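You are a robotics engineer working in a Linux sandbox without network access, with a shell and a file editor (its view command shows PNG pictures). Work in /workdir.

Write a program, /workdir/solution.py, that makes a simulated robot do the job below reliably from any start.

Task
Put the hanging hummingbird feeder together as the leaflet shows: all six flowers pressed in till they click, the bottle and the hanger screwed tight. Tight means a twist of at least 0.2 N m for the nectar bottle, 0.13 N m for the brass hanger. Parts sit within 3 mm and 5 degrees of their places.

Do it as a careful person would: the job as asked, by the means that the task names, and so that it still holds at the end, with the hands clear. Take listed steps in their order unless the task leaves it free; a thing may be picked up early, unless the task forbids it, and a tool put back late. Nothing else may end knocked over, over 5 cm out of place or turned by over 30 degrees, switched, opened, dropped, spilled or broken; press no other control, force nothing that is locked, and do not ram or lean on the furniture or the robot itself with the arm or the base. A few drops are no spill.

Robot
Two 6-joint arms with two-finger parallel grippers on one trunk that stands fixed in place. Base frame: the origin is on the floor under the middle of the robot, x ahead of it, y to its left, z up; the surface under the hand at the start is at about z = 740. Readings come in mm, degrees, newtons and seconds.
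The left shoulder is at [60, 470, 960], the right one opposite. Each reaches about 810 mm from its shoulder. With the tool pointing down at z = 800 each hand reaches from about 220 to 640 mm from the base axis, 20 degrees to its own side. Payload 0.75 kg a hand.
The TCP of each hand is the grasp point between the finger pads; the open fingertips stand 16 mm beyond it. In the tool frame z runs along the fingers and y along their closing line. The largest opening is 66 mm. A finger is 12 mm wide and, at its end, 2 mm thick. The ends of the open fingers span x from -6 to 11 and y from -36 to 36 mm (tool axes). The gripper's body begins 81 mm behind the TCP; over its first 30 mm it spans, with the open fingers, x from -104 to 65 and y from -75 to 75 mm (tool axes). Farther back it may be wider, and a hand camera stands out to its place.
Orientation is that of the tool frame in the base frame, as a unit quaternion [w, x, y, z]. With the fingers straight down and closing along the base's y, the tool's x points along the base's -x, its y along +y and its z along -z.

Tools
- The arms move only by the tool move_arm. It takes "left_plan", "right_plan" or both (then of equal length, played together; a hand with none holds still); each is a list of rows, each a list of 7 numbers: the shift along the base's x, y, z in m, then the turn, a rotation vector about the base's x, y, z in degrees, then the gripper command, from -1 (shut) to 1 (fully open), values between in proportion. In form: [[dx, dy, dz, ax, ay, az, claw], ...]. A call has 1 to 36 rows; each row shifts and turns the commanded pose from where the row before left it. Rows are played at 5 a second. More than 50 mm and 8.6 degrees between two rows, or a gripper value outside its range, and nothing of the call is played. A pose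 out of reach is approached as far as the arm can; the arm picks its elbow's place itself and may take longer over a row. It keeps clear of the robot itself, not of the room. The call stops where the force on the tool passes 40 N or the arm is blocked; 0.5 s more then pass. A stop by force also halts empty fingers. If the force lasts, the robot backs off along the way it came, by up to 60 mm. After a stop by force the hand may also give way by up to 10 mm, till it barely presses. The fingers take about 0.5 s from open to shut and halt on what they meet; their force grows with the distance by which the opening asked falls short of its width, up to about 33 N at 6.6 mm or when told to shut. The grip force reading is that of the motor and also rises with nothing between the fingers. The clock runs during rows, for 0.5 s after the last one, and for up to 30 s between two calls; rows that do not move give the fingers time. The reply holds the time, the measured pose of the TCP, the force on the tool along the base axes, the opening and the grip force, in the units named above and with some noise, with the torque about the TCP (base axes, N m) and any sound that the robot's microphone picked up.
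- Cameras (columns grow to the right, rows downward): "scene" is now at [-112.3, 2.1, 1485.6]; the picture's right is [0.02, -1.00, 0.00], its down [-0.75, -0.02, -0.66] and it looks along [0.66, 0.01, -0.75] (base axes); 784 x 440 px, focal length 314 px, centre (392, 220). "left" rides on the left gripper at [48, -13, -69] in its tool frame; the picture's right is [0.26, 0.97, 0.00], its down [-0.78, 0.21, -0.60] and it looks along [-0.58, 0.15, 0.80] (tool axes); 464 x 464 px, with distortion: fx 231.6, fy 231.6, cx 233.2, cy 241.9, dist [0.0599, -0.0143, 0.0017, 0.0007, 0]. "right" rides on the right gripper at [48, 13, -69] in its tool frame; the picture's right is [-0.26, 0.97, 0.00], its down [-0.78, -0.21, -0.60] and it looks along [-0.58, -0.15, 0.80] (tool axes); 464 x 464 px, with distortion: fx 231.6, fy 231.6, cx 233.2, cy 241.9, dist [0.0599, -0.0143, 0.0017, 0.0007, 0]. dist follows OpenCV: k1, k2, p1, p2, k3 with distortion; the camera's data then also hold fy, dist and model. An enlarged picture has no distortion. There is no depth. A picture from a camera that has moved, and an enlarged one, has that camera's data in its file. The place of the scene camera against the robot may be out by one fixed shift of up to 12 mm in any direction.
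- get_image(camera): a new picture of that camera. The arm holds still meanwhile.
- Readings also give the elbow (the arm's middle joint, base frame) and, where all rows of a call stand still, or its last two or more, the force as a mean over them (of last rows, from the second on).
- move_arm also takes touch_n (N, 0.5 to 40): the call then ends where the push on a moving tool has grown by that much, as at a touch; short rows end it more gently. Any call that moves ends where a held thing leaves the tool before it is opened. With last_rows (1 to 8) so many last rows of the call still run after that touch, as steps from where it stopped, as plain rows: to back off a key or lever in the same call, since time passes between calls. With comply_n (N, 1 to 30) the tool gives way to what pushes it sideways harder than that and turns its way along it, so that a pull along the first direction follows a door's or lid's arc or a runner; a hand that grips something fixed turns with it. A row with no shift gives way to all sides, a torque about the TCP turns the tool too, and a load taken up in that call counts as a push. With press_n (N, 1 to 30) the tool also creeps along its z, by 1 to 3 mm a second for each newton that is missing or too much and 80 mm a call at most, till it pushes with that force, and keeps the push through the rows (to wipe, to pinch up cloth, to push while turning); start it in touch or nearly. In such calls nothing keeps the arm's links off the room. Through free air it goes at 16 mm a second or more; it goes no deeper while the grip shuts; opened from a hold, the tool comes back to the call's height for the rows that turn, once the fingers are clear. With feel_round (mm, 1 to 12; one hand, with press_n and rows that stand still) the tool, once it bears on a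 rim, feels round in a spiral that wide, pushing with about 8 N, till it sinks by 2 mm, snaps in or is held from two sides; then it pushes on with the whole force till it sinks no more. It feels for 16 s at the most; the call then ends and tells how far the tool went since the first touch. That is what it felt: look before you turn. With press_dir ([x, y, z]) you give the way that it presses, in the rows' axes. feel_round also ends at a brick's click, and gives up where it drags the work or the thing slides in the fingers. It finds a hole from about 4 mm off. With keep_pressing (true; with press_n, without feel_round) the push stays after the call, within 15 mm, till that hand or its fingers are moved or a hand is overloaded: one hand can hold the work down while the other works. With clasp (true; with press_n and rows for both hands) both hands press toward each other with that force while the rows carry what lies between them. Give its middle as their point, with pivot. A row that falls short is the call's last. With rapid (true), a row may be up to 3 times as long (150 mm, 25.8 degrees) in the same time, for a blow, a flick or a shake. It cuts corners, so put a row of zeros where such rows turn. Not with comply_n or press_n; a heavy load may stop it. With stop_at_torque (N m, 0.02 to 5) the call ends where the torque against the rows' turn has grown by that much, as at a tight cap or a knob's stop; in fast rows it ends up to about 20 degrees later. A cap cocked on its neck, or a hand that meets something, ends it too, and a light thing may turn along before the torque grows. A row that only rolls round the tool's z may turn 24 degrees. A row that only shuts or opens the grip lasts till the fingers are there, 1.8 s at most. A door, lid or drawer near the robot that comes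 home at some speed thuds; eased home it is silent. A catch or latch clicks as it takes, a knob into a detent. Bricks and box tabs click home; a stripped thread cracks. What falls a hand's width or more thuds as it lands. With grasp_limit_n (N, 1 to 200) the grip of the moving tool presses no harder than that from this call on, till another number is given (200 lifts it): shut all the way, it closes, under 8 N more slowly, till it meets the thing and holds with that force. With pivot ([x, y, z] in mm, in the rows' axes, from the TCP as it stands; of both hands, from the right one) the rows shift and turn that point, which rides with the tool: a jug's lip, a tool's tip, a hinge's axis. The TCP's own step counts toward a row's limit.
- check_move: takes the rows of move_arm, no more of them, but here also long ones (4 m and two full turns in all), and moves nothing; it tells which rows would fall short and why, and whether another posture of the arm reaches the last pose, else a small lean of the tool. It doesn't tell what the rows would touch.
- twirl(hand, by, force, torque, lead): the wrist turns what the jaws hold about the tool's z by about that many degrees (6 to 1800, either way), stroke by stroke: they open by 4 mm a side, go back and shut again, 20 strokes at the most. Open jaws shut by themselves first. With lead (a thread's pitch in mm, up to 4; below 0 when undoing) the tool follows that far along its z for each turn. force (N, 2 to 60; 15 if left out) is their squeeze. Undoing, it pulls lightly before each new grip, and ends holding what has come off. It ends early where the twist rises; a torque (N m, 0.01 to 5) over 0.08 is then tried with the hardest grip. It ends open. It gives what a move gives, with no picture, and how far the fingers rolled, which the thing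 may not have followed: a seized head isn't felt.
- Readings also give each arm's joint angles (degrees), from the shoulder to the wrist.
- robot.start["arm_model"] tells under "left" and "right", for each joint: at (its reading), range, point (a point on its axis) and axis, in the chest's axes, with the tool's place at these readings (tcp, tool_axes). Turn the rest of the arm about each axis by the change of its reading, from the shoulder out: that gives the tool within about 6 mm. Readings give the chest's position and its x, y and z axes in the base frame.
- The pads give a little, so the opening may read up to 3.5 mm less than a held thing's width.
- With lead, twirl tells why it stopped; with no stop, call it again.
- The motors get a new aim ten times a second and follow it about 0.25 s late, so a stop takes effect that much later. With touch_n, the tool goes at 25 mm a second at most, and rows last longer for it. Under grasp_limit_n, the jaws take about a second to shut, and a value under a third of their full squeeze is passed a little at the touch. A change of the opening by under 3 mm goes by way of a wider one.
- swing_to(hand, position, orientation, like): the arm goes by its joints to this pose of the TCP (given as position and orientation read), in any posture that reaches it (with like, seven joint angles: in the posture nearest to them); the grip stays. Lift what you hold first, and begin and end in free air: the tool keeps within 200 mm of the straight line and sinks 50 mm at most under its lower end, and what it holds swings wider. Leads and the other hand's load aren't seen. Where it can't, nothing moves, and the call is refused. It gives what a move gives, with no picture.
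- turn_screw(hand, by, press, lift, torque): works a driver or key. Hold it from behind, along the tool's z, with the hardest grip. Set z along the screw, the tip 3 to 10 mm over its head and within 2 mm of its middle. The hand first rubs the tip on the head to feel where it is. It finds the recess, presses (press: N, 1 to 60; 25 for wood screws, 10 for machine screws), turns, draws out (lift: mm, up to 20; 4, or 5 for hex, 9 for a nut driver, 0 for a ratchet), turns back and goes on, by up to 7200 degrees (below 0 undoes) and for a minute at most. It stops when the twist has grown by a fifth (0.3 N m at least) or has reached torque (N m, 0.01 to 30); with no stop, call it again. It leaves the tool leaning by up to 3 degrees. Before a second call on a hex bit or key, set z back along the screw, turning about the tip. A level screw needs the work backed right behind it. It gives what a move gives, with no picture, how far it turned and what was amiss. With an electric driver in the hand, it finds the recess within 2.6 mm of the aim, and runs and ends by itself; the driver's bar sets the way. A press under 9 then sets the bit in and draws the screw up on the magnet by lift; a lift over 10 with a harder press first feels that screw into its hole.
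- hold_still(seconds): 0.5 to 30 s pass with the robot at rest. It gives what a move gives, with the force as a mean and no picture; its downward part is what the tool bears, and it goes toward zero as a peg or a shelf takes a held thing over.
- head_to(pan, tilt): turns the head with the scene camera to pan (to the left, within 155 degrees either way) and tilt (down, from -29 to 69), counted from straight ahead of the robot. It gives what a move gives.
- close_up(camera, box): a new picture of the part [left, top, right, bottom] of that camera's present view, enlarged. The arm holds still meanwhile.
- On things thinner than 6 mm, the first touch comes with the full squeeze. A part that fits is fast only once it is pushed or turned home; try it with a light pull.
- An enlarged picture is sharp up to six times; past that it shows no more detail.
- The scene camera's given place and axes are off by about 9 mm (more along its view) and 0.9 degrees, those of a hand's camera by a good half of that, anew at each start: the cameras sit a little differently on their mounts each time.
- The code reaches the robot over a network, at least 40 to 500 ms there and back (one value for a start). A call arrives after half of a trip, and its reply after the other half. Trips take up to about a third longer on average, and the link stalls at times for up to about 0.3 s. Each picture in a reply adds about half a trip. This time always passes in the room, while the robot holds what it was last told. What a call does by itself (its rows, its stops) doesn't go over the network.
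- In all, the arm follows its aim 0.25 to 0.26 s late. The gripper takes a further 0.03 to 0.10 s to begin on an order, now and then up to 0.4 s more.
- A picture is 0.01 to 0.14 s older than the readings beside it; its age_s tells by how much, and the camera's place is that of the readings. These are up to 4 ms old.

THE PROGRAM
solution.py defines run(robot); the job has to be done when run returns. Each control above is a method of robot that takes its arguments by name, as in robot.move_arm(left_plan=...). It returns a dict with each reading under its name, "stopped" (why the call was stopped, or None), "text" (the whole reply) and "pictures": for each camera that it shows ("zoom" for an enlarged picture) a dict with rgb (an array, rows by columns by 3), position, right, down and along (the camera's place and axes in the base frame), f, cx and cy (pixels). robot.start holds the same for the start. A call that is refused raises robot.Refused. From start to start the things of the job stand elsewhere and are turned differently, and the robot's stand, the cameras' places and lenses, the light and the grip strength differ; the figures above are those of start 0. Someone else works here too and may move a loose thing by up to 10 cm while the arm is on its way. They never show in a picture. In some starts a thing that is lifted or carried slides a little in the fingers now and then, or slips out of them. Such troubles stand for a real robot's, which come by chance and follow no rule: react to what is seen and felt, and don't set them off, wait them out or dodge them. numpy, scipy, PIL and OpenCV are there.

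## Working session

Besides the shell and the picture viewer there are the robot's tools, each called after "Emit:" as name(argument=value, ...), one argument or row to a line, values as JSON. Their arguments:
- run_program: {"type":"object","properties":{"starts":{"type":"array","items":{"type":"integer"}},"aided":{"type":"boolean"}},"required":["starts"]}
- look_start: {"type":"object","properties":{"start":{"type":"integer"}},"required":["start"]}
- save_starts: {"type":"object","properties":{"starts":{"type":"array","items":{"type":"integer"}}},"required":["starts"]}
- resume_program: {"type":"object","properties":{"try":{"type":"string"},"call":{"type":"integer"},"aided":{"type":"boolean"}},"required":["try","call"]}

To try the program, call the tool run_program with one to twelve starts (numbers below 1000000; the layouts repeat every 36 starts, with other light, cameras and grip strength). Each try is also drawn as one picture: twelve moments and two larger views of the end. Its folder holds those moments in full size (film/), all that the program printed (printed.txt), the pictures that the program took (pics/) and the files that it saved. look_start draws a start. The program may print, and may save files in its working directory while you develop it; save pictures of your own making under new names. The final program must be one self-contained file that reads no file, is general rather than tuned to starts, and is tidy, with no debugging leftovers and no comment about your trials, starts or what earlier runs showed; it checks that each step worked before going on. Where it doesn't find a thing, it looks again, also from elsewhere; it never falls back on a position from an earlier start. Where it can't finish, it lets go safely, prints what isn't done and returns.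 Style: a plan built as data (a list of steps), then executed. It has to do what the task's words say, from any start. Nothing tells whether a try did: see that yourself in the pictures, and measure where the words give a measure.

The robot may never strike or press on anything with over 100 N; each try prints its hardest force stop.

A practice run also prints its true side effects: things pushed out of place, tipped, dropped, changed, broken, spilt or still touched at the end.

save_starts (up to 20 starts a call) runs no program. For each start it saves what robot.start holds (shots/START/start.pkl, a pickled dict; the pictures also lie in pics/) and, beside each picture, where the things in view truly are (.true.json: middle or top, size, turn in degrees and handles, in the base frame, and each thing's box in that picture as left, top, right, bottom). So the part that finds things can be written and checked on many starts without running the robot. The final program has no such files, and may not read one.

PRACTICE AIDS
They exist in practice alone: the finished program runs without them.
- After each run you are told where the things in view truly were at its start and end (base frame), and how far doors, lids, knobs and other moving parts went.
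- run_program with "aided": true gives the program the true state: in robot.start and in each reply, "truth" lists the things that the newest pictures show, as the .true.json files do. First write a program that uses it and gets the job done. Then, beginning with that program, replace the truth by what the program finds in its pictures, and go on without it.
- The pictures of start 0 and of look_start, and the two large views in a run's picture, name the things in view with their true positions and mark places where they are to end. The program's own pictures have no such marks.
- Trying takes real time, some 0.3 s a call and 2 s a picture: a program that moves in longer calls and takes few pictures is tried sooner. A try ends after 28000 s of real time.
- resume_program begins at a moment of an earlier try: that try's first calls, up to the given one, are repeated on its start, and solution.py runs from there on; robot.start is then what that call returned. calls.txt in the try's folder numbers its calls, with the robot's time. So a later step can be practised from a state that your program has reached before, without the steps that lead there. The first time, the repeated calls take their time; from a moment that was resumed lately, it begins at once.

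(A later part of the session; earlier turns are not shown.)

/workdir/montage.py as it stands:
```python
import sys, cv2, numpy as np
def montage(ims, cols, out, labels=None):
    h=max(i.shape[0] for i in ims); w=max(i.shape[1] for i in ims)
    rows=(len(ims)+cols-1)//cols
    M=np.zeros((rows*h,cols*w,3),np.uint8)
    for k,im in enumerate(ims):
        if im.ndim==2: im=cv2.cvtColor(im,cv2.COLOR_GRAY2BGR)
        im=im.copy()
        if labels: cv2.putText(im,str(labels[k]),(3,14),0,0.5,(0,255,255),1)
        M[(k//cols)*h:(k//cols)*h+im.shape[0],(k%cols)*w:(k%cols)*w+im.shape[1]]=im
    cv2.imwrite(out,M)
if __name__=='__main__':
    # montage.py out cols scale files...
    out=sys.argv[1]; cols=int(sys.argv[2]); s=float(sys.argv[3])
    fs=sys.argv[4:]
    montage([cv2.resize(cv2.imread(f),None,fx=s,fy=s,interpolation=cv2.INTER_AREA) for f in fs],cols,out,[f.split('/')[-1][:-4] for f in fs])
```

Emit:
run_program(
  starts=[16,52],
  aided=true,
)

```text
start 16: the program crashed; ended at 8 s after 4 calls; force stops 0; side effects: none; picture: runs/004_start16/film.png
truly, at the start (base frame, mm): feeder basin middle [540.0, 202.0, 764.0], turned 71.0 degrees; perch ring middle [503.0, 444.0, 763.0], turned -83.0 degrees; feeder cover middle [404.0, -55.0, 758.0], turned -90.0 degrees; ant moat middle [392.0, -307.0, 753.0], turned -10.0 degrees; feeder flower middle [487.0, -218.0, 758.0], turned 96.0 degrees; feeder flower middle [287.0, -245.0, 749.0], turned -93.0 degrees; feeder flower middle [612.0, -210.0, 749.0], turned -146.0 degrees; feeder flower middle [316.0, -5.0, 749.0], turned 98.0 degrees; feeder flower middle [385.0, 68.0, 749.0], turned 155.0 degrees; feeder flower middle [319.0, 93.0, 749.0], turned 151.0 degrees; nectar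 bottle middle [623.0, -40.0, 821.0], turned -142.0 degrees; brass hanger middle [494.0, -62.0, 770.0], turned 85.0 degrees; right feeder parts board middle [460.0, -105.0, 752.0], turned -90.0 degrees; red sock middle [695.0, -303.0, 748.0], its own corners (two of the hem, then the upper outer ends) [[553.0, -271.0, 752.0], [689.0, -369.0, 748.0], [846.0, -291.0, 751.0], [818.0, -243.0, 756.0]], the middle of its top edge [666.0, -299.0, 746.0], 100% lying open; red sock middle [694.0, -299.0, 742.0], its own corners (two of the hem, then the upper outer ends) [[552.0, -267.0, 744.0], [689.0, -366.0, 742.0], [847.0, -288.0, 743.0], [817.0, -236.0, 745.0]], the middle of its top edge [666.0, -295.0, 741.0], 100% lying open
truly, at the end (base frame, mm): feeder basin middle [540.0, 202.0, 764.0], turned 71.0 degrees; perch ring middle [503.0, 444.0, 763.0], turned -83.0 degrees; feeder cover middle [404.0, -55.0, 758.0], turned -90.0 degrees; ant moat middle [392.0, -307.0, 753.0], turned -10.0 degrees; feeder flower middle [487.0, -218.0, 758.0], turned 96.0 degrees; feeder flower middle [287.0, -245.0, 749.0], turned -93.0 degrees; feeder flower middle [612.0, -210.0, 749.0], turned -146.0 degrees; feeder flower middle [316.0, -5.0, 749.0], turned 98.0 degrees; feeder flower middle [385.0, 68.0, 749.0], turned 155.0 degrees; feeder flower middle [319.0, 93.0, 749.0], turned 151.0 degrees; nectar bottle middle [623.0, -40.0, 821.0], turned -142.0 degrees; brass hanger middle [494.0, -62.0, 770.0], turned 85.0 degrees; left feeder parts board middle [503.0, 444.0, 749.0], turned -83.0 degrees
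Traceback (most recent call last):
  File "solution.py", line 52, in run
    B=np.array(T['right feeder parts board']['centre'])
               ~^^^^^^^^^^^^^^^^^^^^^^^^^^^^
KeyError: 'right feeder parts board'

start 52: the program crashed; ended at 7 s after 4 calls; force stops 0; side effects: none; picture: runs/004_start52/film.png
truly, at the start (base frame, mm): feeder basin middle [540.0, 202.0, 764.0], turned 71.0 degrees; perch ring middle [503.0, 444.0, 763.0], turned -83.0 degrees; feeder cover middle [404.0, -55.0, 758.0], turned -90.0 degrees; ant moat middle [392.0, -307.0, 753.0], turned -10.0 degrees; feeder flower middle [487.0, -218.0, 758.0], turned 96.0 degrees; feeder flower middle [287.0, -245.0, 749.0], turned -93.0 degrees; feeder flower middle [612.0, -210.0, 749.0], turned -146.0 degrees; feeder flower middle [316.0, -5.0, 749.0], turned 98.0 degrees; feeder flower middle [385.0, 68.0, 749.0], turned 155.0 degrees; feeder flower middle [319.0, 93.0, 749.0], turned 151.0 degrees; nectar bottle middle [623.0, -40.0, 821.0], turned -142.0 degrees; brass hanger middle [494.0, -62.0, 770.0], turned 85.0 degrees; right feeder parts board middle [460.0, -105.0, 752.0], turned -90.0 degrees; left feeder parts board middle [503.0, 444.0, 749.0], turned -83.0 degrees
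truly, at the end (base frame, mm): feeder basin middle [540.0, 202.0, 764.0], turned 71.0 degrees; perch ring middle [503.0, 444.0, 763.0], turned -83.0 degrees; feeder cover middle [404.0, -55.0, 758.0], turned -90.0 degrees; ant moat middle [392.0, -307.0, 753.0], turned -10.0 degrees; feeder flower middle [487.0, -218.0, 758.0], turned 96.0 degrees; feeder flower middle [287.0, -245.0, 749.0], turned -93.0 degrees; feeder flower middle [612.0, -210.0, 749.0], turned -146.0 degrees; feeder flower middle [316.0, -5.0, 749.0], turned 98.0 degrees; feeder flower middle [385.0, 68.0, 749.0], turned 155.0 degrees; feeder flower middle [319.0, 93.0, 749.0], turned 151.0 degrees; nectar bottle middle [623.0, -40.0, 821.0], turned -142.0 degrees; brass hanger middle [494.0, -62.0, 770.0], turned 85.0 degrees; left feeder parts board middle [503.0, 444.0, 749.0], turned -83.0 degrees
Traceback (most recent call last):
  File "solution.py", line 52, in run
    B=np.array(T['right feeder parts board']['centre'])
               ~^^^^^^^^^^^^^^^^^^^^^^^^^^^^
KeyError: 'right feeder parts board'
```

```bash
cd /workdir; sed -i "s/B=np.array(T\['right feeder parts board'\]\['centre'\])/B=np.array([460,-105,752.])/" exp/e2.py; cat exp/base.py exp/e2.py > solution.py
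```

```text
(no output)
```

Emit:
run_program(
  starts=[16,52],
  aided=true,
)

```text
start 16: the program ran to its end; ended at 107 s after 88 calls; force stops 0; side effects: none; picture: runs/005_start16/film.png
truly, at the start (base frame, mm): feeder basin middle [540.0, 202.0, 764.0], turned 71.0 degrees; perch ring middle [503.0, 444.0, 763.0], turned -83.0 degrees; feeder cover middle [404.0, -55.0, 758.0], turned -90.0 degrees; ant moat middle [392.0, -307.0, 753.0], turned -10.0 degrees; feeder flower middle [487.0, -218.0, 758.0], turned 96.0 degrees; feeder flower middle [287.0, -245.0, 749.0], turned -93.0 degrees; feeder flower middle [612.0, -210.0, 749.0], turned -146.0 degrees; feeder flower middle [316.0, -5.0, 749.0], turned 98.0 degrees; feeder flower middle [385.0, 68.0, 749.0], turned 155.0 degrees; feeder flower middle [319.0, 93.0, 749.0], turned 151.0 degrees; nectar bottle middle [623.0, -40.0, 821.0], turned -142.0 degrees; brass hanger middle [494.0, -62.0, 770.0], turned 85.0 degrees; right feeder parts board middle [460.0, -105.0, 752.0], turned -90.0 degrees; red sock middle [695.0, -303.0, 748.0], its own corners (two of the hem, then the upper outer ends) [[553.0, -271.0, 752.0], [689.0, -369.0, 748.0], [846.0, -291.0, 751.0], [818.0, -243.0, 756.0]], the middle of its top edge [666.0, -299.0, 746.0], 100% lying open; red sock middle [694.0, -299.0, 742.0], its own corners (two of the hem, then the upper outer ends) [[552.0, -267.0, 744.0], [689.0, -366.0, 742.0], [847.0, -288.0, 743.0], [817.0, -236.0, 745.0]], the middle of its top edge [666.0, -295.0, 741.0], 100% lying open
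truly, at the end (base frame, mm): feeder basin middle [540.0, 202.0, 764.0], turned 71.0 degrees; perch ring middle [503.0, 444.0, 763.0], turned -83.0 degrees; feeder cover middle [404.0, -55.0, 758.0], turned -90.0 degrees; ant moat middle [392.0, -307.0, 753.0], turned -10.0 degrees; feeder flower middle [487.0, -218.0, 758.0], turned 96.0 degrees; feeder flower middle [287.0, -245.0, 749.0], turned -93.0 degrees; feeder flower middle [612.0, -210.0, 749.0], turned -146.0 degrees; feeder flower middle [316.0, -5.0, 749.0], turned 98.0 degrees; feeder flower middle [385.0, 68.0, 749.0], turned 155.0 degrees; feeder flower middle [319.0, 93.0, 749.0], turned 151.0 degrees; nectar bottle middle [623.0, -40.0, 821.0], turned -142.0 degrees; brass hanger middle [494.0, -62.0, 770.0], turned 85.0 degrees; right feeder parts board middle [460.0, -105.0, 752.0], turned -90.0 degrees

start 52: the program ran to its end; ended at 91 s after 88 calls; force stops 0; side effects: none; picture: runs/005_start52/film.png
truly, at the start (base frame, mm): feeder basin middle [540.0, 202.0, 764.0], turned 71.0 degrees; perch ring middle [503.0, 444.0, 763.0], turned -83.0 degrees; feeder cover middle [404.0, -55.0, 758.0], turned -90.0 degrees; ant moat middle [392.0, -307.0, 753.0], turned -10.0 degrees; feeder flower middle [487.0, -218.0, 758.0], turned 96.0 degrees; feeder flower middle [287.0, -245.0, 749.0], turned -93.0 degrees; feeder flower middle [612.0, -210.0, 749.0], turned -146.0 degrees; feeder flower middle [316.0, -5.0, 749.0], turned 98.0 degrees; feeder flower middle [385.0, 68.0, 749.0], turned 155.0 degrees; feeder flower middle [319.0, 93.0, 749.0], turned 151.0 degrees; nectar bottle middle [623.0, -40.0, 821.0], turned -142.0 degrees; brass hanger middle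 [494.0, -62.0, 770.0], turned 85.0 degrees; right feeder parts board middle [460.0, -105.0, 752.0], turned -90.0 degrees; left feeder parts board middle [503.0, 444.0, 749.0], turned -83.0 degrees
truly, at the end (base frame, mm): feeder basin middle [540.0, 202.0, 764.0], turned 71.0 degrees; perch ring middle [503.0, 444.0, 763.0], turned -83.0 degrees; feeder cover middle [404.0, -55.0, 758.0], turned -90.0 degrees; ant moat middle [392.0, -307.0, 753.0], turned -10.0 degrees; feeder flower middle [487.0, -218.0, 758.0], turned 96.0 degrees; feeder flower middle [287.0, -245.0, 749.0], turned -93.0 degrees; feeder flower middle [612.0, -210.0, 749.0], turned -146.0 degrees; feeder flower middle [316.0, -5.0, 749.0], turned 98.0 degrees; feeder flower middle [385.0, 68.0, 749.0], turned 155.0 degrees; feeder flower middle [319.0, 93.0, 749.0], turned 151.0 degrees; nectar bottle middle [623.0, -40.0, 821.0], turned -142.0 degrees; brass hanger middle [494.0, -62.0, 770.0], turned 85.0 degrees; right feeder parts board middle [460.0, -105.0, 752.0], turned -90.0 degrees
```

```bash
cd /workdir; ls runs; python3 - <<'EOF'
import pickle,cv2
from montage import montage
L=pickle.load(open('runs/005_start16/log.pkl','rb'))['log']
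ims=[l['pic']['rgb'][:,:,::-1] for l in L if l['tag']=='cal']
montage([ims[i] for i in (1,4,7,18,33,37)],3,'tmp/m.png')
EOF
```

```text
002_start0
003_start12
004_start16
004_start52
005_start16
005_start52
```

View /workdir/tmp/m.png

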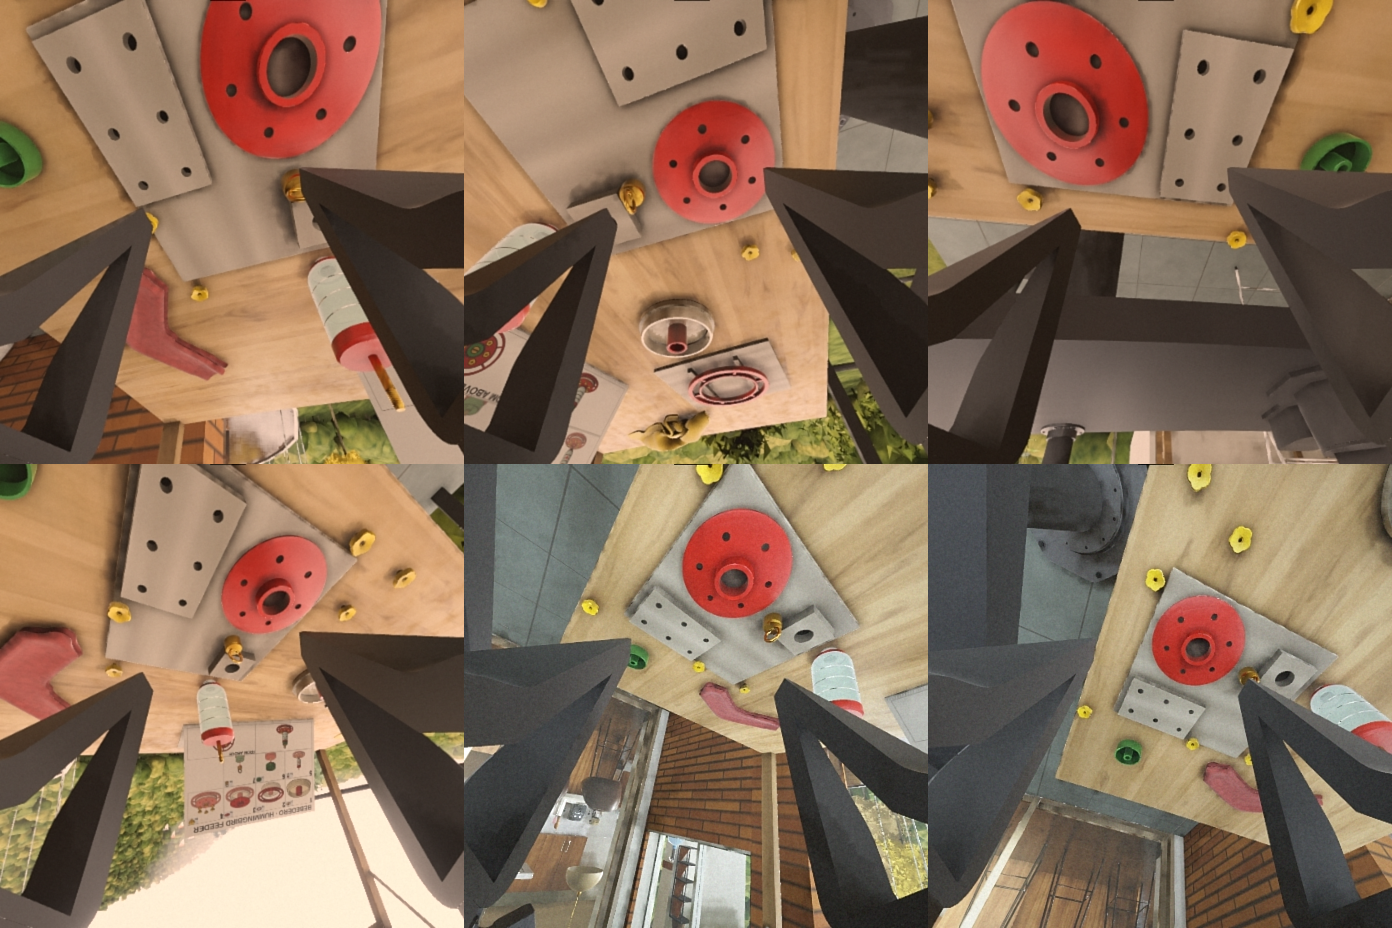

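```bash
cd /workdir; cat > dev.py <<'EOF'
import numpy as np, cv2, pickle, glob
from scipy.spatial.transform import Rotation as Rot
from scipy.optimize import least_squares
from scipy import ndimage as ndi
from montage import montage
np.set_printoptions(precision=2,suppress=True,linewidth=200)
R0=np.diag([-1.,1,-1])
def rv(v): return Rot.from_rotvec(np.asarray(v,float),degrees=True).as_matrix()
def tovec(R): return Rot.from_matrix(R).as_rotvec(degrees=True)
def quat(q): return Rot.from_quat([q[1],q[2],q[3],q[0]]).as_matrix()
def toolR(yaw,tilt=0): return rv([0,0,yaw])@rv([0,-tilt,0])@R0
def camof(pic):
    R=np.stack([pic['right'],pic['down'],pic['along']],1).astype(float)
    U,_,Vt=np.linalg.svd(R)
    return np.array(pic['position'],float),U@Vt
def Kof(pic): return np.array([[pic['f'],0,pic['cx']],[0,pic.get('fy',pic['f']),pic['cy']],[0,0,1.]]),np.array(pic.get('dist',[0]*5),float)
def proj(pic,P,pose=None):
    p,R=pose or camof(pic); K,D=Kof(pic)
    c=(np.asarray(P,float)-p)@R; x,y=c[...,0]/c[...,2],c[...,1]/c[...,2]; r2=x*x+y*y
    g=1+D[0]*r2+D[1]*r2*r2
    xd=x*g+2*D[2]*x*y+D[3]*(r2+2*x*x); yd=y*g+D[2]*(r2+2*y*y)+2*D[3]*x*y
    return np.stack([K[0,0]*xd+K[0,2]-.5,K[1,1]*yd+K[1,2]-.5],-1)
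def rays(pic,uv,pose=None):
    p,R=pose or camof(pic); K,D=Kof(pic)
    n=cv2.undistortPoints(np.asarray(uv,float).reshape(-1,1,2)+.5,K,D)[:,0]
    return np.c_[n,np.ones(len(n))]@R.T
def onz(pic,uv,z,pose=None):
    p,R=pose or camof(pic); d=rays(pic,uv,pose)
    return p+d*((z-p[2])/d[:,2])[:,None]
def holes(pic,k=21):
    v=pic['rgb'].max(2).astype(np.float32); v=cv2.GaussianBlur(v,(0,0),0.6)
    bg=cv2.morphologyEx(v,cv2.MORPH_CLOSE,cv2.getStructuringElement(cv2.MORPH_ELLIPSE,(k,k)))
    rel=v/np.maximum(bg,1)
    m=((rel<0.78)&(bg>70)).astype(np.uint8)
    n,lab,st,ce=cv2.connectedComponentsWithStats(m)
    out=[]
    for i in range(1,n):
        x,y,w,h,a=st[i]
        if a<8 or a>k*k or a<0.55*w*h or max(w,h)>2.6*min(w,h) or rel[lab==i].min()>0.55 or x==0 or y==0: continue
        out.append([*ce[i],a])
    return np.array(out)
def load(run): return pickle.load(open(glob.glob(f'runs/{run}*/log.pkl')[0],'rb'))
EOF
python3 - <<'EOF'
from dev import *
for run in ('005_start16','005_start52'):
    L=load(run)['log']
    pic=L[1]['pic']; H=holes(pic)
    print(np.c_[onz(pic,H[:,:2],765),onz(pic,H[:,:2],753),H[:,2]])
EOF
```

```text
[[ 617.16 -465.    765.    629.48 -472.68  753.    180.  ]
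 [ 614.84 -198.05  765.    627.13 -201.25  753.     35.  ]
 [ 544.28  -25.03  765.    555.38  -25.32  753.    426.  ]
 [ 495.26 -210.38  765.    505.54 -213.79  753.     41.  ]
 [ 502.84  -57.14  765.    513.24  -57.97  753.     10.  ]
 [ 452.95 -192.38  765.    462.52 -195.48  753.     95.  ]
 [ 452.52 -147.39  765.    462.08 -149.74  753.     94.  ]
 [ 437.97  -64.93  765.    447.29  -65.89  753.     88.  ]
 [ 437.63  -20.25  765.    446.95  -20.46  753.     86.  ]
 [ 398.42 -304.02  765.    407.07 -309.    753.    101.  ]
 [ 405.77 -192.89  765.    414.54 -196.    753.    108.  ]
 [ 405.28 -147.86  765.    414.05 -150.21  753.    106.  ]
 [ 399.51  -87.69  765.    408.18  -89.03  753.     93.  ]
 [ 398.59    1.47  765.    407.24    1.62  753.     95.  ]
 [ 358.51 -193.47  765.    366.5  -196.59  753.    114.  ]
 [ 380.14   82.14  765.    388.49   83.65  753.     51.  ]
 [ 358.16 -148.5   765.    366.14 -150.86  753.    115.  ]
 [ 360.55  -65.81  765.    368.57  -66.79  753.     98.  ]
 [ 360.07  -21.27  765.    368.08  -21.5   753.    101.  ]
 [ 310.54    6.96  765.    317.72    7.21  753.     49.  ]
 [ 283.98 -237.43  765.    290.72 -241.29  753.     60.  ]
 [ 312.19  106.75  765.    319.39  108.67  753.     48.  ]
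 [ 239.29 -344.14  765.    245.28 -349.79  753.      8.  ]]
[[ 606.92 -213.5   765.    619.07 -216.96  753.     40.  ]
 [ 489.96 -223.25  765.    500.15 -226.87  753.     53.  ]
 [ 449.02 -204.77  765.    458.52 -208.08  753.    133.  ]
 [ 449.58 -160.36  765.    459.09 -162.92  753.    136.  ]
 [ 436.9   -78.9   765.    446.2   -80.1   753.    123.  ]
 [ 437.46  -34.91  765.    446.76  -35.36  753.    125.  ]
 [ 402.6  -204.45  765.    411.32 -207.75  753.    148.  ]
 [ 393.11 -313.84  765.    401.68 -318.97  753.    142.  ]
 [ 403.15 -160.02  765.    411.88 -162.57  753.    152.  ]
 [ 398.74 -100.57  765.    407.4  -102.13  753.    134.  ]
 [ 399.85  -12.48  765.    408.52  -12.56  753.    135.  ]
 [ 383.53   67.16  765.    391.94   68.42  753.     68.  ]
 [ 356.39 -203.98  765.    364.34 -207.27  753.    168.  ]
 [ 356.85 -159.71  765.    364.81 -162.26  753.    165.  ]
 [ 361.09  -78.3   765.    369.12  -79.48  753.    141.  ]
 [ 361.42  -34.21  765.    369.45  -34.65  753.    143.  ]
 [ 313.72   -5.44  765.    320.95   -5.4   753.     77.  ]
 [ 317.69   92.93  765.    324.99   94.63  753.     80.  ]
 [ 281.83 -246.32  765.    288.52 -250.33  753.     75.  ]]
```

```bash
cd /workdir; cat > an1.py <<'EOF'
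from dev import *
def model(s):
    a=np.radians(np.arange(6)*60+30)
    C=np.c_[404+45*np.cos(a),-55+45*np.sin(a),np.full(6,s[0])]
    B=np.array([[s[1]+i*s[4],s[2]+j*s[5],s[3]] for i in(-1,0,1) for j in(-.5,.5)])
    return np.r_[C,B]
s0=np.array([753,409,-183,765,46,44.])
def pose_of(pic,x):
    p,R=camof(pic); return p+x[:3],rv(x[3:])@R
def assoc(pic):
    H=holes(pic,25)
    if len(H)<6: return None
    M=model(s0); best=None
    W=onz(pic,H[:,:2],758)
    for i in range(len(H)):
        for j in range(12):
            d=M[j,:2]-W[i,:2]
            if np.linalg.norm(d)>45: continue
            x=np.r_[d,0,0,0,0]
            for tol in(14,9,6,3):
                uv=proj(pic,M,pose_of(pic,x)); D=np.linalg.norm(uv[:,None]-H[None,:,:2],axis=2)
                k=np.where(D.min(1)<tol)[0]
                if len(k)<5: break
                U=H[D.argmin(1)[k],:2]
                x=least_squares(lambda x:np.r_[(proj(pic,M[k],pose_of(pic,x))-U).ravel(),x[:3]/40,x[3:]/6],x).x
            else:
                if best is None or len(k)>len(best[0]): best=(k,U,x)
    return best
if __name__=='__main__':
  out={}
  for run in ('005_start16','005_start52'):
    D=load(run); L=[l for l in D['log'] if l['tag']=='cal']
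    A=[(l,assoc(l['pic'])) for l in L]; A=[(l,a) for l,a in A if a and len(a[0])>=8]
    def res(z):
        M=model(np.r_[753,z[:5]])
        return np.concatenate([(proj(l['pic'],M[a[0]],pose_of(l['pic'],z[5+6*i:11+6*i]))-a[1]).ravel() for i,(l,a) in enumerate(A)])
    r=least_squares(res,np.r_[s0[1:],np.concatenate([a[2] for l,a in A])],loss='soft_l1',f_scale=.4,max_nfev=15)
    print(run,r.x[:5],np.std(r.fun))
    out[run]=[]
    for i,(l,a) in enumerate(A):
        x=r.x[5+6*i:11+6*i]; h=l['cam']; Rt=quat(l['state'][h+'_orientation']); pt=np.array(l['state'][h+'_position'])
        p,R=camof(l['pic'])
        tcp=p+x[:3]+rv(x[3:])@(pt-p)
        q=np.array(l['state'][h+'_joint angles'])
        print(h[0],len(a[0]),'q',np.round(q[[0,1,3,4,5,6]]).astype(int),'dTCP',np.round(tcp-pt,1),'rot',np.round(x[3:],1),'tool',np.round(Rt.T@x[3:],1))
        out[run].append(dict(h=h,q=q,pt=pt,Rt=Rt,cam=camof(l['pic']),true=pose_of(l['pic'],x),cmd=l['cmd'][h],n=len(a[0]),F=l['state'][h+'_force'],T=l['state'][h+'_ft_torque']))
    out[run+'m']=D['start']
  pickle.dump(out,open('tmp/cal.pkl','wb'))
EOF
python3 an1.py
```

```text
005_start16 [ 405.   -182.39  761.96   46.81   45.03] 0.5064415720924613
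r 11 q [44 33 64  0 83 44] dTCP [10.7 -0.4 11.6] rot [ 1.1  3.2 -2. ] tool [-1.1  3.2  2. ]
r 8 q [44 36 68  0 76 44] dTCP [ 1.4 -2.1 11.9] rot [ 1.9  0.3 -1.9] tool [-1.8  0.3  1.9]
r 12 q [44 33 58  0 91 44] dTCP [14.6 -2.8 12.2] rot [ 1.7  3.8 -2. ] tool [-1.7  3.9  1.8]
r 10 q [44 35 64  1 81  0] dTCP [14.7  2.3 11. ] rot [ 0.3  5.8 -2.2] tool [-4.3  3.9  2.3]
r 9 q [ 45  35  64   1  81 -45] dTCP [11.8 -6.6  8.7] rot [ 2.4  6.1 -2.1] tool [-6.1 -2.4  2. ]
r 10 q [ 46  35  66   1  81 -89] dTCP [ 6.1 -9.2 10.3] rot [ 2.   4.6 -2.3] tool [-1.8 -4.8  2.1]
r 12 q [  46   34   69    0   81 -134] dTCP [-0.2 -9.6 11.4] rot [ 1.1  1.6 -2.4] tool [ 1.2 -1.7  2.2]
r 12 q [  45   34   70    0   80 -160] dTCP [ 1.2 -9.9 11.5] rot [ 0.9  1.2 -2.3] tool [ 1.5 -0.8  2.2]
r 12 q [  45   34   70    0   80 -135] dTCP [ 0.4 -9.9 11.1] rot [ 1.1  1.8 -2.3] tool [ 1.2 -1.9  2.1]
r 10 q [ 46  33  67   1  81 -90] dTCP [  7.2 -10.1  10.5] rot [ 2.1  4.9 -2.2] tool [-1.9 -5.   2.1]
r 9 q [ 45  35  65   1  81 -46] dTCP [11.5 -6.5  9. ] rot [ 2.3  6.2 -2.1] tool [-6.1 -2.5  2. ]
r 10 q [44 35 64  1 81 -1] dTCP [13.3  3.  11.3] rot [ 0.1  5.6 -2.2] tool [-4.1  3.8  2.3]
r 8 q [44 35 65  0 80 43] dTCP [ 0.7 -2.8 12.2] rot [ 1.9  0.2 -1.8] tool [-2.   0.2  1.8]
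r 8 q [44 35 68 -1 79 88] dTCP [-0.5  0.8 11.9] rot [-0.  -1.2 -1.9] tool [-0.8 -0.9  1.9]
r 9 q [ 44  33  70  -1  79 134] dTCP [  0.6 -11.7  14.3] rot [ 2.9 -0.8 -2.1] tool [-0.7  2.9  2.1]
r 9 q [44 33 69 -1 79 89] dTCP [-0.3 -1.  12.2] rot [ 0.5 -1.1 -1.8] tool [-1.1 -0.4  1.9]
r 10 q [44 35 65  1 80  0] dTCP [13.8  2.8 11. ] rot [ 0.1  5.7 -2.2] tool [-4.1  4.   2.3]
r 10 q [44 16 95  1 55 -2] dTCP [12.6  2.5 15.4] rot [-0.1  6.1 -2.1] tool [-3.7  4.3  3.1]
r 12 q [ 44  -5 123   3  34  -3] dTCP [12.7  0.2 20.3] rot [ 0.1  6.4 -1.9] tool [-3.1  4.4  3.9]
r 11 q [44 14 97  1 54 -2] dTCP [19.8  0.9 14.7] rot [ 0.4  7.9 -1.9] tool [-5.1  5.3  3.5]
r 10 q [44 35 65  1 80 -1] dTCP [13.1  3.  11.3] rot [ 0.3  5.6 -2.2] tool [-4.1  3.7  2.3]
r 10 q [ 44  56  27   1 107  -1] dTCP [ 5.7  3.  11.1] rot [ 0.3  2.7 -2. ] tool [-2.5  1.7  1.6]
r 10 q [44 38 63  1 81 -1] dTCP [13.1  2.6 10. ] rot [ 0.1  5.9 -2.4] tool [-4.3  4.   2.3]
r 11 q [  34   35   63   15   87 -102] dTCP [ 4.8 -7.5  9.9] rot [ 0.8  3.5 -1.9] tool [-1.4 -3.1  2.3]
r 8 q [ 55  34  65 -16  84 102] dTCP [-3.9  4.8  9.3] rot [-0.6 -1.6 -1.9] tool [-0.1 -1.5  2. ]
r 8 q [44 34 66  0 79 44] dTCP [ 0.3 -4.4 12. ] rot [ 2.4  0.2 -1.7] tool [-2.4  0.2  1.7]
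r 10 q [51 24 80  0 78 21] dTCP [ 8.2  5.1 15.4] rot [-0.3  3.9 -2.3] tool [-1.8  3.5  2.2]
r 10 q [50 49 34  0 98 20] dTCP [ 1.9  8.7 11.5] rot [-0.7  1.6 -1.9] tool [-0.1  1.7  1.9]
r 10 q [36 23 82  0 77  6] dTCP [22.6 -0.2  6.4] rot [ 0.8  7.3 -2.2] tool [-4.3  5.9  2.1]
r 8 q [43 11 98  0 72 12] dTCP [19.   2.8 20.8] rot [-0.4  7.  -2.3] tool [-3.2  6.2  2.2]
l 12 q [ 57  54  14   1 113  -2] dTCP [-8.6 17.9  2. ] rot [-2.9  0.7 -3.5] tool [ 2.1 -2.1  3.6]
l 12 q [59 28 65  1 74 -1] dTCP [-8.4 14.6  0.2] rot [-2.2  0.1 -3.3] tool [ 1.8 -1.8  2.9]
l 12 q [59 16 86  2 50 -2] dTCP [-8.5 15.5 -3.1] rot [-1.8 -0.9 -3. ] tool [ 1.5 -1.9  2.6]
l 12 q [59 25 68  1 72 -1] dTCP [-9.  16.7 -0.7] rot [-2.4 -0.1 -3.3] tool [ 1.9 -2.1  3. ]
l 12 q [ 57  53  16   1 111  -2] dTCP [-9.9 17.3  2.2] rot [-2.7  0.5 -3.5] tool [ 1.8 -2.   3.6]
l 8 q [ 60  43  38   0 100  39] dTCP [0.4 8.6 7. ] rot [-1.7  2.3 -2.9] tool [2.3 1.5 3. ]
l 11 q [ 59  53  16   1 112 -17] dTCP [-9.7 18.4  2.9] rot [-2.6  0.8 -3.6] tool [ 1.3 -2.3  3.6]
l 12 q [ 60  54  15   1 112 -30] dTCP [-9.  20.2  1.6] rot [-2.6  1.  -3.6] tool [ 1.  -2.6  3.7]
l 10 q [60 39 46  0 97 69] dTCP [-0.6 12.7  4.3] rot [-2.5  1.2 -3.5] tool [2.2 1.4 3.5]
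005_start52 [ 404.91 -181.84  761.65   46.79   44.89] 0.4151159341758885
r 12 q [44 32 65  0 83 44] dTCP [ 9.4 -4.5 12. ] rot [ 1.2  4.9 -1.4] tool [-1.2  4.9  1.4]
r 9 q [43 35 68  0 76 43] dTCP [11.1  0.8 11.6] rot [-0.5  6.2 -1.7] tool [0.5 6.2 1.8]
r 12 q [44 33 59  0 90 44] dTCP [11.4 -7.  12.4] rot [ 1.7  5.  -1.3] tool [-1.7  5.1  1.2]
r 10 q [44 35 64  1 81 -1] dTCP [12.5 -2.6 12.3] rot [-0.5  5.9 -1.4] tool [-3.8  4.5  1.5]
r 9 q [ 45  35  65   1  82 -45] dTCP [10.9 -1.7 12.9] rot [-1.3  4.5 -1.4] tool [-4.5  1.3  1.5]
r 11 q [ 46  35  67   1  81 -89] dTCP [ 7.5 -6.  11.3] rot [ 0.3  2.5 -1.5] tool [-1.5 -2.1  1.5]
r 12 q [  46   34   70    0   80 -134] dTCP [ 2.3 -4.3 12.3] rot [ 0.7  0.1 -1.6] tool [ 0.8 -0.2  1.5]
r 12 q [  46   33   70    0   80 -159] dTCP [ 1.5 -3.2 12.1] rot [ 1.1 -0.2 -1.5] tool [1.  0.5 1.5]
r 12 q [  46   33   70    0   80 -135] dTCP [ 2.4 -3.7 12.3] rot [ 0.6  0.2 -1.5] tool [ 0.7 -0.3  1.5]
r 11 q [ 46  33  68   0  81 -90] dTCP [ 8.8 -6.5 11.6] rot [ 0.6  2.9 -1.5] tool [-1.6 -2.5  1.4]
r 9 q [ 45  35  65   1  82 -46] dTCP [11.2 -0.7 12.7] rot [-1.6  4.5 -1.4] tool [-4.6  1.5  1.5]
r 9 q [44 35 65  1 81 -1] dTCP [11.9 -1.8 12.3] rot [-0.7  5.8 -1.5] tool [-3.6  4.5  1.5]
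r 10 q [44 35 66  0 80 43] dTCP [11.   2.4 12.5] rot [-0.9  5.8 -1.7] tool [0.9 5.9 1.7]
r 9 q [44 34 69  0 79 88] dTCP [-4.3 -0.7 12.5] rot [ 1.   0.1 -1.3] tool [-0.7  0.8  1.3]
r 9 q [ 44  33  71  -1  78 134] dTCP [-2.6 -7.6 14.2] rot [ 3.7 -0.4 -1.5] tool [-0.4  3.7  1.5]
r 9 q [44 33 70 -1 79 89] dTCP [-5.4 -1.7 12.7] rot [ 1.3 -0.  -1.2] tool [-1.   1.   1.2]
r 10 q [44 34 65  1 80  0] dTCP [12.8 -1.7 12. ] rot [-0.8  6.  -1.5] tool [-3.7  4.8  1.5]
r 11 q [44 16 95  1 56 -2] dTCP [15.  -2.8 14.3] rot [-0.9  7.2 -1.4] tool [-4.   5.8  2.4]
r 12 q [ 44  -6 122   3  35  -4] dTCP [ 8.8 -4.3 18.5] rot [-1.   5.9 -1.4] tool [-2.4  4.9  2.9]
r 11 q [44 14 98  2 54 -2] dTCP [17.2 -3.7 14.7] rot [-0.7  7.7 -1.3] tool [-4.5  5.9  2.6]
r 10 q [44 34 66  1 80 -1] dTCP [12.1 -1.7 11.8] rot [-0.7  5.8 -1.4] tool [-3.7  4.6  1.5]
r 10 q [ 44  55  30   1 105  -1] dTCP [ 7.1 -1.9 12.1] rot [-0.5  3.7 -1.3] tool [-2.5  2.9  0.9]
r 9 q [44 37 64  1 82 -1] dTCP [10.3 -2.5 12. ] rot [-0.5  5.4 -1.4] tool [-3.5  4.1  1.4]
r 11 q [  34   35   63   15   87 -102] dTCP [ 7.8 -5.2 10.8] rot [-0.3  1.9 -1.2] tool [-1.2 -1.1  1.5]
r 8 q [ 55  33  66 -16  84 102] dTCP [-8.6  2.   9.6] rot [ 0.6 -0.4 -1.2] tool [-0.3  0.2  1.4]
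r 11 q [44 33 67  0 79 44] dTCP [ 6.2 -4.3 11.9] rot [ 1.2  4.1 -1.4] tool [-1.2  4.1  1.5]
r 11 q [51 23 80  0 78 21] dTCP [ 8.2 -1.7 16.3] rot [-0.4  5.  -1.5] tool [-2.2  4.6  1.4]
r 10 q [50 49 34  0 97 20] dTCP [ 2.1  1.  13. ] rot [-0.7  2.9 -1.2] tool [-0.8  2.8  1.2]
r 10 q [36 23 81  1 78  6] dTCP [18.5 -3.9  8.7] rot [ 0.   7.3 -1.4] tool [-3.7  6.3  1.3]
r 8 q [43 10 99  1 72 12] dTCP [17.  -1.6 24.1] rot [-1.1  7.7 -1.6] tool [-3.   7.2  1.6]
l 12 q [ 57  53  15   1 112  -2] dTCP [-1.9 16.7  1.3] rot [-1.7  0.2 -3.4] tool [ 1.  -1.3  3.5]
l 12 q [59 28 65  1 74 -1] dTCP [-0.5 14.9 -0.2] rot [-1.2 -0.2 -3. ] tool [ 1.1 -1.1  2.8]
l 12 q [59 16 86  2 50 -2] dTCP [ 0.7 14.4 -0.6] rot [-0.5 -0.8 -2.5] tool [ 0.8 -0.8  2.4]
l 12 q [59 26 67  1 72 -1] dTCP [-0.4 15.1  0.1] rot [-1.  -0.2 -3. ] tool [ 1.1 -1.   2.8]
l 12 q [ 58  51  20   1 110  -2] dTCP [-1.2 16.9  1.4] rot [-1.8  0.4 -3.4] tool [ 1.2 -1.3  3.4]
l 12 q [ 59  52  17   1 111  -9] dTCP [-0.9 16.5  1.1] rot [-1.7  0.3 -3.5] tool [ 0.9 -1.4  3.5]
l 12 q [ 61  53  15   1 112 -26] dTCP [-1.5 15.7 -0.4] rot [-1.8  0.2 -3.5] tool [ 0.3 -1.7  3.6]
l 8 q [61 39 46  0 97 73] dTCP [-1.  25.  -1.1] rot [-3.2  1.1 -3.4] tool [2.8 1.7 3.5]
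```

```bash
cd /workdir; cat >> dev.py <<'EOF'
J6=[0,1,3,4,5,6]
def fk(m,q,full=False):
    R=np.eye(3); t=np.array([0,0,960.]); ax=[];pt=[]
    for j,a in zip(J6,q):
        w=np.array(m['axis'][j]); w=w/np.linalg.norm(w); c=np.array(m['point'][j])
        ax.append(R@w); pt.append(R@c+t)
        Q=rv(w*(a-m['at'][j])); t=t+R@(c-Q@c); R=R@Q
    U,_,Vt=np.linalg.svd(np.array(m['tool_axes']).T)
    out=(R@np.array(m['tcp'])+t,R@U@Vt)
    return out+(np.array(ax),np.array(pt)) if full else out
EOF
python3 - <<'EOF'
from dev import *
C=pickle.load(open('tmp/cal.pkl','rb'))
for run in ('005_start16','005_start52'):
    for s in C[run]:
        m=C[run+'m']['arm_model'][s['h']]; q=s['q'][J6]
        p,R,ax,pt=fk(m,q,True)
        Jm=np.r_[np.cross(ax,p-pt).T*np.pi/180,ax.T]
        dR=s['true'][1]@s['cam'][1].T
        tcp=s['true'][0]+dR@(s['pt']-s['cam'][0])
        dq=np.linalg.solve(Jm,np.r_[tcp-s['pt'],tovec(dR)])
        com=p+R@np.array([-20,0,-110]); tq=np.einsum('ij,ij->i',ax,np.cross(com-pt,[0,0,-1]))
        print(s['h'][0],np.round(q).astype(int),'fk',np.round(np.linalg.norm(p-s['pt']),1),'dq',np.round(dq,1),'tq',np.round(tq[3:]).astype(int),'e',np.round(s['pt']-s['cmd'][0]).astype(int))
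    print()
EOF
```

```text
r [44 33 64  0 83 44] fk 0.3 dq [-2.   2.6 -6.7  3.   5.6 -0.4] tq [14 14  0] e [-2 -3  1]
r [44 36 68  0 76 44] fk 0.7 dq [-0.9 -1.5  0.4  1.6  0.1  0.7] tq [13 15  0] e [-1  2  6]
r [44 33 58  0 91 44] fk 0.9 dq [-2.9  3.5 -8.3  3.9  6.4 -1. ] tq [14 11 -1] e [  0   0 -21]
r [44 35 64  1 81  0] fk 0.4 dq [ -2.6   5.7 -12.    4.3  10.3  -0.9] tq [-1 21  0] e [1 1 5]
r [ 45  35  64   1  81 -45] fk 0.4 dq [-3.8  2.6 -6.1  6.1  6.2 -2.6] tq [-15  13   0] e [2 0 0]
r [ 46  35  66   1  81 -89] fk 0.6 dq [-3.1  0.4 -2.6  4.7  4.  -1.7] tq [-21  -4   1] e [  1  -1 -11]
r [  46   34   69    0   81 -134] fk 0.4 dq [-1.5 -1.8  0.9  2.   1.2  0.4] tq [-14 -20   1] e [  0   0 -16]
r [  45   34   70    0   80 -160] fk 0.6 dq [-1.5 -1.7  0.8  1.6  1.2  0.4] tq [ -6 -24   1] e [ -1   0 -16]
r [  45   34   70    0   80 -135] fk 0.3 dq [-1.7 -1.6  0.7  2.1  1.5  0.1] tq [-14 -20   1] e [  0  -4 -14]
r [ 46  33  67   1  81 -90] fk 0.3 dq [-3.3  0.6 -2.9  5.   4.3 -2. ] tq [-21  -3   1] e [ 0 -2  0]
r [ 45  35  65   1  81 -46] fk 0.8 dq [-3.8  2.6 -6.2  6.   6.3 -2.5] tq [-16  13   1] e [-2 -1  0]
r [44 35 64  1 81 -1] fk 0.5 dq [ -2.3   5.4 -11.5   4.   10.   -0.6] tq [-2 19  0] e [-2 -1  0]
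r [44 35 65  0 80 43] fk 0.4 dq [-0.9 -1.8  0.8  1.6 -0.2  0.6] tq [13 14  0] e [-1  1 -6]
r [44 35 68 -1 79 88] fk 0.5 dq [ 0.4 -1.2 -0.2 -0.8  0.6  2.5] tq [20 -2 -1] e [ -1   0 -17]
r [ 44  33  70  -1  79 134] fk 0.3 dq [-1.6 -4.3  4.5  1.5 -2.8  0.1] tq [ 16 -18   0] e [  0  -1 -16]
r [44 33 69 -1 79 89] fk 0.5 dq [ 0.1 -1.6  0.4 -0.4  0.1  2. ] tq [21 -2  0] e [-2 -2 -9]
r [44 35 65  1 80  0] fk 0.5 dq [ -2.4   5.5 -11.7   4.1  10.3  -0.8] tq [-1 20  0] e [ 0 -2  0]
r [44 16 95  1 55 -2] fk 0.1 dq [-2.7  3.2 -8.7  5.  10.  -2.2] tq [-2 40  0] e [  1   1 -11]
r [ 44  -5 123   3  34  -3] fk 0.1 dq [-3.7  1.6 -7.7  7.8 10.8 -5.6] tq [-2 60  0] e [ 2  2 -5]
r [44 14 97  1 54 -2] fk 0.3 dq [ -4.3   4.5 -10.5   7.5  11.5  -4.9] tq [-2 43  0] e [-1 -3  2]
r [44 35 65  1 80 -1] fk 0.6 dq [ -2.4   5.2 -11.2   4.1   9.8  -0.7] tq [-2 20  0] e [-1 -2 -1]
r [ 44  56  27   1 107  -1] fk 0.4 dq [ -1.    9.1 -19.6   2.4  12.2   1.4] tq [-1  4  0] e [ 0 -1 -1]
r [44 38 63  1 81 -1] fk 0.7 dq [ -2.4   5.5 -11.6   4.2  10.2  -0.7] tq [-1 17  0] e [  0   0 -17]
r [  34   35   63   15   87 -102] fk 0.4 dq [-2.   1.3 -3.6  2.5  4.7  0.8] tq [-42 -11   1] e [-1 -1 -1]
r [ 55  34  65 -16  84 102] fk 0.4 dq [ 1.2  0.2 -1.9 -1.4  2.1  2.9] tq [43 -9  0] e [ 0 -1  0]
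r [44 34 66  0 79 44] fk 0.2 dq [-1.1 -2.3  1.7  1.9 -0.9  0.3] tq [14 15  0] e [-2  0 -1]
r [51 24 80  0 78 21] fk 0.5 dq [-1.7  2.9 -7.6  3.   7.4 -0. ] tq [ 7 17  0] e [  3   0 -13]
r [50 49 34  0 98 20] fk 0.4 dq [  0.2   7.2 -15.9   0.7  10.2   2.2] tq [ 6 19  0] e [-2  0 -1]
r [36 23 82  0 77  6] fk 0.1 dq [ -3.8   6.9 -12.    5.   10.6  -2.8] tq [ 1 17  0] e [  0   2 -12]
r [43 11 98  0 72 12] fk 0.2 dq [ -3.8   4.9 -11.    4.6  11.5  -3. ] tq [ 4 18  0] e [ 3  0 -8]
l [ 57  54  14   1 113  -2] fk 0.7 dq [  -1.  -103.8  207.1    1.6 -105.3   -5.7] tq [-2 20  0] e [-38  33  51]
l [59 28 65  1 74 -1] fk 0.3 dq [-0.8 -5.3  8.9  2.1 -5.4 -4.3] tq [-2 39  0] e [-34  33  34]
l [59 16 86  2 50 -2] fk 0.8 dq [-0.8 -4.2  7.4  2.6 -5.1 -5.1] tq [-2 59  0] e [-37  31  35]
l [59 25 68  1 72 -1] fk 0.5 dq [-0.9 -5.7  9.7  2.4 -6.  -4.7] tq [-2 43  0] e [-38  36  50]
l [ 57  53  16   1 111  -2] fk 0.4 dq [ -0.8 -51.2 100.9   1.7 -51.7  -4.7] tq [-2 20  0] e [-38  33  50]
l [ 60  43  38   0 100  39] fk 0.4 dq [-1.5 -3.   4.1  2.7 -1.5 -4.1] tq [12 13  0] e [-35  33  31]
l [ 59  53  16   1 112 -17] fk 0.3 dq [ -0.8 -60.5 119.6   1.6 -60.8  -4.9] tq [-7 19  0] e [-47  44  48]
l [ 60  54  15   1 112 -30] fk 0.4 dq [ -1.  -72.3 143.7   1.8 -73.   -5.3] tq [-11  16   0] e [-21  66  48]
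l [60 39 46  0 97 69] fk 0.4 dq [-1.4 -5.5  8.9  2.1 -5.  -4.6] tq [19  4 -1] e [-20  63  29]

r [44 32 65  0 83 44] fk 0.6 dq [-2.8  2.7 -6.9  4.3  7.  -1.9] tq [13 14  0] e [-3 -4  1]
r [43 35 68  0 76 43] fk 0.6 dq [ -2.3   4.9 -11.    4.1  10.9  -1.5] tq [13 16  0] e [-1  0  6]
r [44 33 59  0 90 44] fk 0.7 dq [-3.3  2.9 -7.2  4.6  6.8 -2.1] tq [13 11  0] e [  1  -3 -20]
r [44 35 64  1 81 -1] fk 0.3 dq [ -2.6   4.9 -10.8   3.8  10.5  -1.6] tq [-2 20  0] e [ 0 -3  4]
r [ 45  35  65   1  82 -45] fk 0.5 dq [-1.9  4.2 -9.8  2.3  9.7 -0.6] tq [-15  12   1] e [ 0 -3  0]
r [ 46  35  67   1  81 -89] fk 0.3 dq [-1.9  0.9 -3.7  2.   4.3 -0.7] tq [-21  -4   1] e [ 0 -2 -9]
r [  46   34   70    0   80 -134] fk 0.2 dq [-0.8 -1.3 -0.2  0.6  1.   0.6] tq [-14 -20   1] e [ -2  -2 -15]
r [  46   33   70    0   80 -159] fk 0.3 dq [-0.7 -1.5  0.2  0.7  0.4  0.7] tq [ -6 -25   1] e [ -2   0 -14]
r [  46   33   70    0   80 -135] fk 0.4 dq [-0.8 -1.  -0.7  0.7  1.4  0.6] tq [-14 -20   1] e [ -2  -4 -12]
r [ 46  33  68   0  81 -90] fk 0.3 dq [-2.2  1.1 -4.1  2.5  4.6 -1.1] tq [-20  -3   1] e [-2 -4  0]
r [ 45  35  65   1  82 -46] fk 0.4 dq [ -1.8   4.6 -10.5   2.1  10.1  -0.5] tq [-16  12   1] e [-4 -1  1]
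r [44 35 65  1 81 -1] fk 0.2 dq [ -2.4   4.9 -10.8   3.5  10.6  -1.4] tq [-2 20  0] e [-3 -1  0]
r [44 35 66  0 80 43] fk 0.5 dq [ -2.    5.4 -11.9   3.4  11.3  -0.9] tq [13 14  0] e [-3  0 -7]
r [44 34 69  0 79 88] fk 0.5 dq [-0.  -1.9  0.8  0.9  0.4  1. ] tq [20 -2 -1] e [ -3   0 -15]
r [ 44  33  71  -1  78 134] fk 0.2 dq [-1.4 -4.4  4.6  2.4 -3.2 -0.4] tq [ 16 -17   0] e [ -1  -2 -15]
r [44 33 70 -1 79 89] fk 0.2 dq [-0.1 -2.4  1.6  1.  -0.2  0.9] tq [21 -1  0] e [-3 -2 -6]
r [44 34 65  1 80  0] fk 0.3 dq [ -2.5   5.3 -11.4   3.7  11.1  -1.6] tq [-1 20  0] e [ 0 -3  1]
r [44 16 95  1 56 -2] fk 0.5 dq [-3.6  3.7 -9.5  5.6 11.6 -4.2] tq [-2 40  0] e [  0  -1 -10]
r [ 44  -6 122   3  35  -4] fk 0.4 dq [-3.3  0.9 -6.7  6.  10.9 -4.7] tq [-3 60  0] e [ 3  1 -4]
r [44 14 98  2 54 -2] fk 0.4 dq [-4.2  3.9 -9.8  6.5 12.  -5.2] tq [-2 42  0] e [-3 -5  0]
r [44 34 66  1 80 -1] fk 0.3 dq [ -2.5   5.  -10.9   3.6  10.6  -1.5] tq [-2 20  0] e [-1 -5  0]
r [ 44  55  30   1 105  -1] fk 0.4 dq [ -1.5   8.4 -18.3   2.3  12.8   0.3] tq [-2  4  0] e [-1 -5  0]
r [44 37 64  1 82 -1] fk 0.6 dq [-2.3  4.2 -9.6  3.4  9.6 -1.4] tq [-2 16  0] e [ -1  -2 -16]
r [  34   35   63   15   87 -102] fk 0.6 dq [-1.3  1.7 -4.7  0.7  4.7  1. ] tq [-42 -12   1] e [-2 -3  2]
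r [ 55  33  66 -16  84 102] fk 0.4 dq [ 0.9 -1.4  0.5  0.2  0.7  2. ] tq [43 -9  0] e [-1 -3  0]
r [44 33 67  0 79 44] fk 0.3 dq [-2.3  1.5 -4.9  3.8  5.6 -1.5] tq [14 15  0] e [-3 -1  0]
r [51 23 80  0 78 21] fk 0.5 dq [-2.5  2.4 -7.   3.6  8.1 -1.8] tq [ 6 16  0] e [  3  -2 -10]
r [50 49 34  0 97 20] fk 0.6 dq [ -0.7   5.8 -13.5   1.7  10.1   0.8] tq [ 6 19  0] e [-4  0 -2]
r [36 23 81  1 78  6] fk 0.3 dq [ -3.6   6.  -11.1   4.3  11.   -3.2] tq [ 1 17  0] e [  2   1 -12]
r [43 10 99  1 72 12] fk 0.7 dq [ -4.1   4.5 -11.1   4.6  13.   -3.8] tq [ 3 18  0] e [ 1 -2 -7]
l [ 57  53  15   1 112  -2] fk 0.6 dq [ -1.1 -53.3 106.    0.7 -53.9  -5.3] tq [-2 20  0] e [-38  33  50]
l [59 28 65  1 74 -1] fk 0.5 dq [-1.3 -3.9  6.7  1.5 -3.9 -4.5] tq [-2 39  0] e [-35  31  35]
l [59 16 86  2 50 -2] fk 0.5 dq [-1.4 -2.7  4.3  2.  -2.3 -5. ] tq [-2 60  0] e [-38  29  36]
l [59 26 67  1 72 -1] fk 0.7 dq [-1.3 -3.7  6.1  1.6 -3.4 -4.6] tq [-2 43  0] e [-38  34  52]
l [ 58  51  20   1 110  -2] fk 0.4 dq [ -1.3 -22.6  43.9   1.2 -22.6  -4.6] tq [-2 20  0] e [-41  33  51]
l [ 59  52  17   1 111  -9] fk 0.6 dq [ -1.2 -32.1  63.3   1.  -32.4  -4.9] tq [-5 20  0] e [-48  44  51]
l [ 61  53  15   1 112 -26] fk 0.2 dq [ -1.  -52.1 103.9   0.6 -53.2  -5.3] tq [-10  17   0] e [-25  63  49]
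l [61 39 46  0 97 73] fk 0.5 dq [ -2.1  -9.8  17.6   2.4 -10.   -5.3] tq [20  3 -1] e [-25  62  30]
```

```bash
cd /workdir; python3 - <<'EOF'
from dev import *
from an1 import *
C=pickle.load(open('tmp/cal.pkl','rb'))['005_start16']
L=[l for l in load('005_start16')['log'] if l['tag']=='cal']
F=np.array([[487,-218,767],[287,-245,758],[612,-210,758],[316,-5,758],[385,68,758],[319,93,758],[392,-307,766],[540,202,788],[623,-40,902],[590,15,749],[330,15,749],[330,-225,749],[590,-225,749]],float)
ims=[]
for k in (1,3,6):
    s=C[k]; l=[l for l in L if np.allclose(camof(l['pic'])[0],s['cam'][0])][0]
    im=l['pic']['rgb'][:,:,::-1].copy()
    for uv in proj(l['pic'],np.r_[F,model(np.array([753,405,-182,762,46.8,45]))],s['true']): cv2.drawMarker(im,tuple(np.round(uv).astype(int)),(255,0,0),0,9)
    for uv in proj(l['pic'],F): cv2.drawMarker(im,tuple(np.round(uv).astype(int)),(0,255,0),1,7)
    ims.append(im)
montage(ims,3,'tmp/m.png')
EOF
```

```text
(no output)
```

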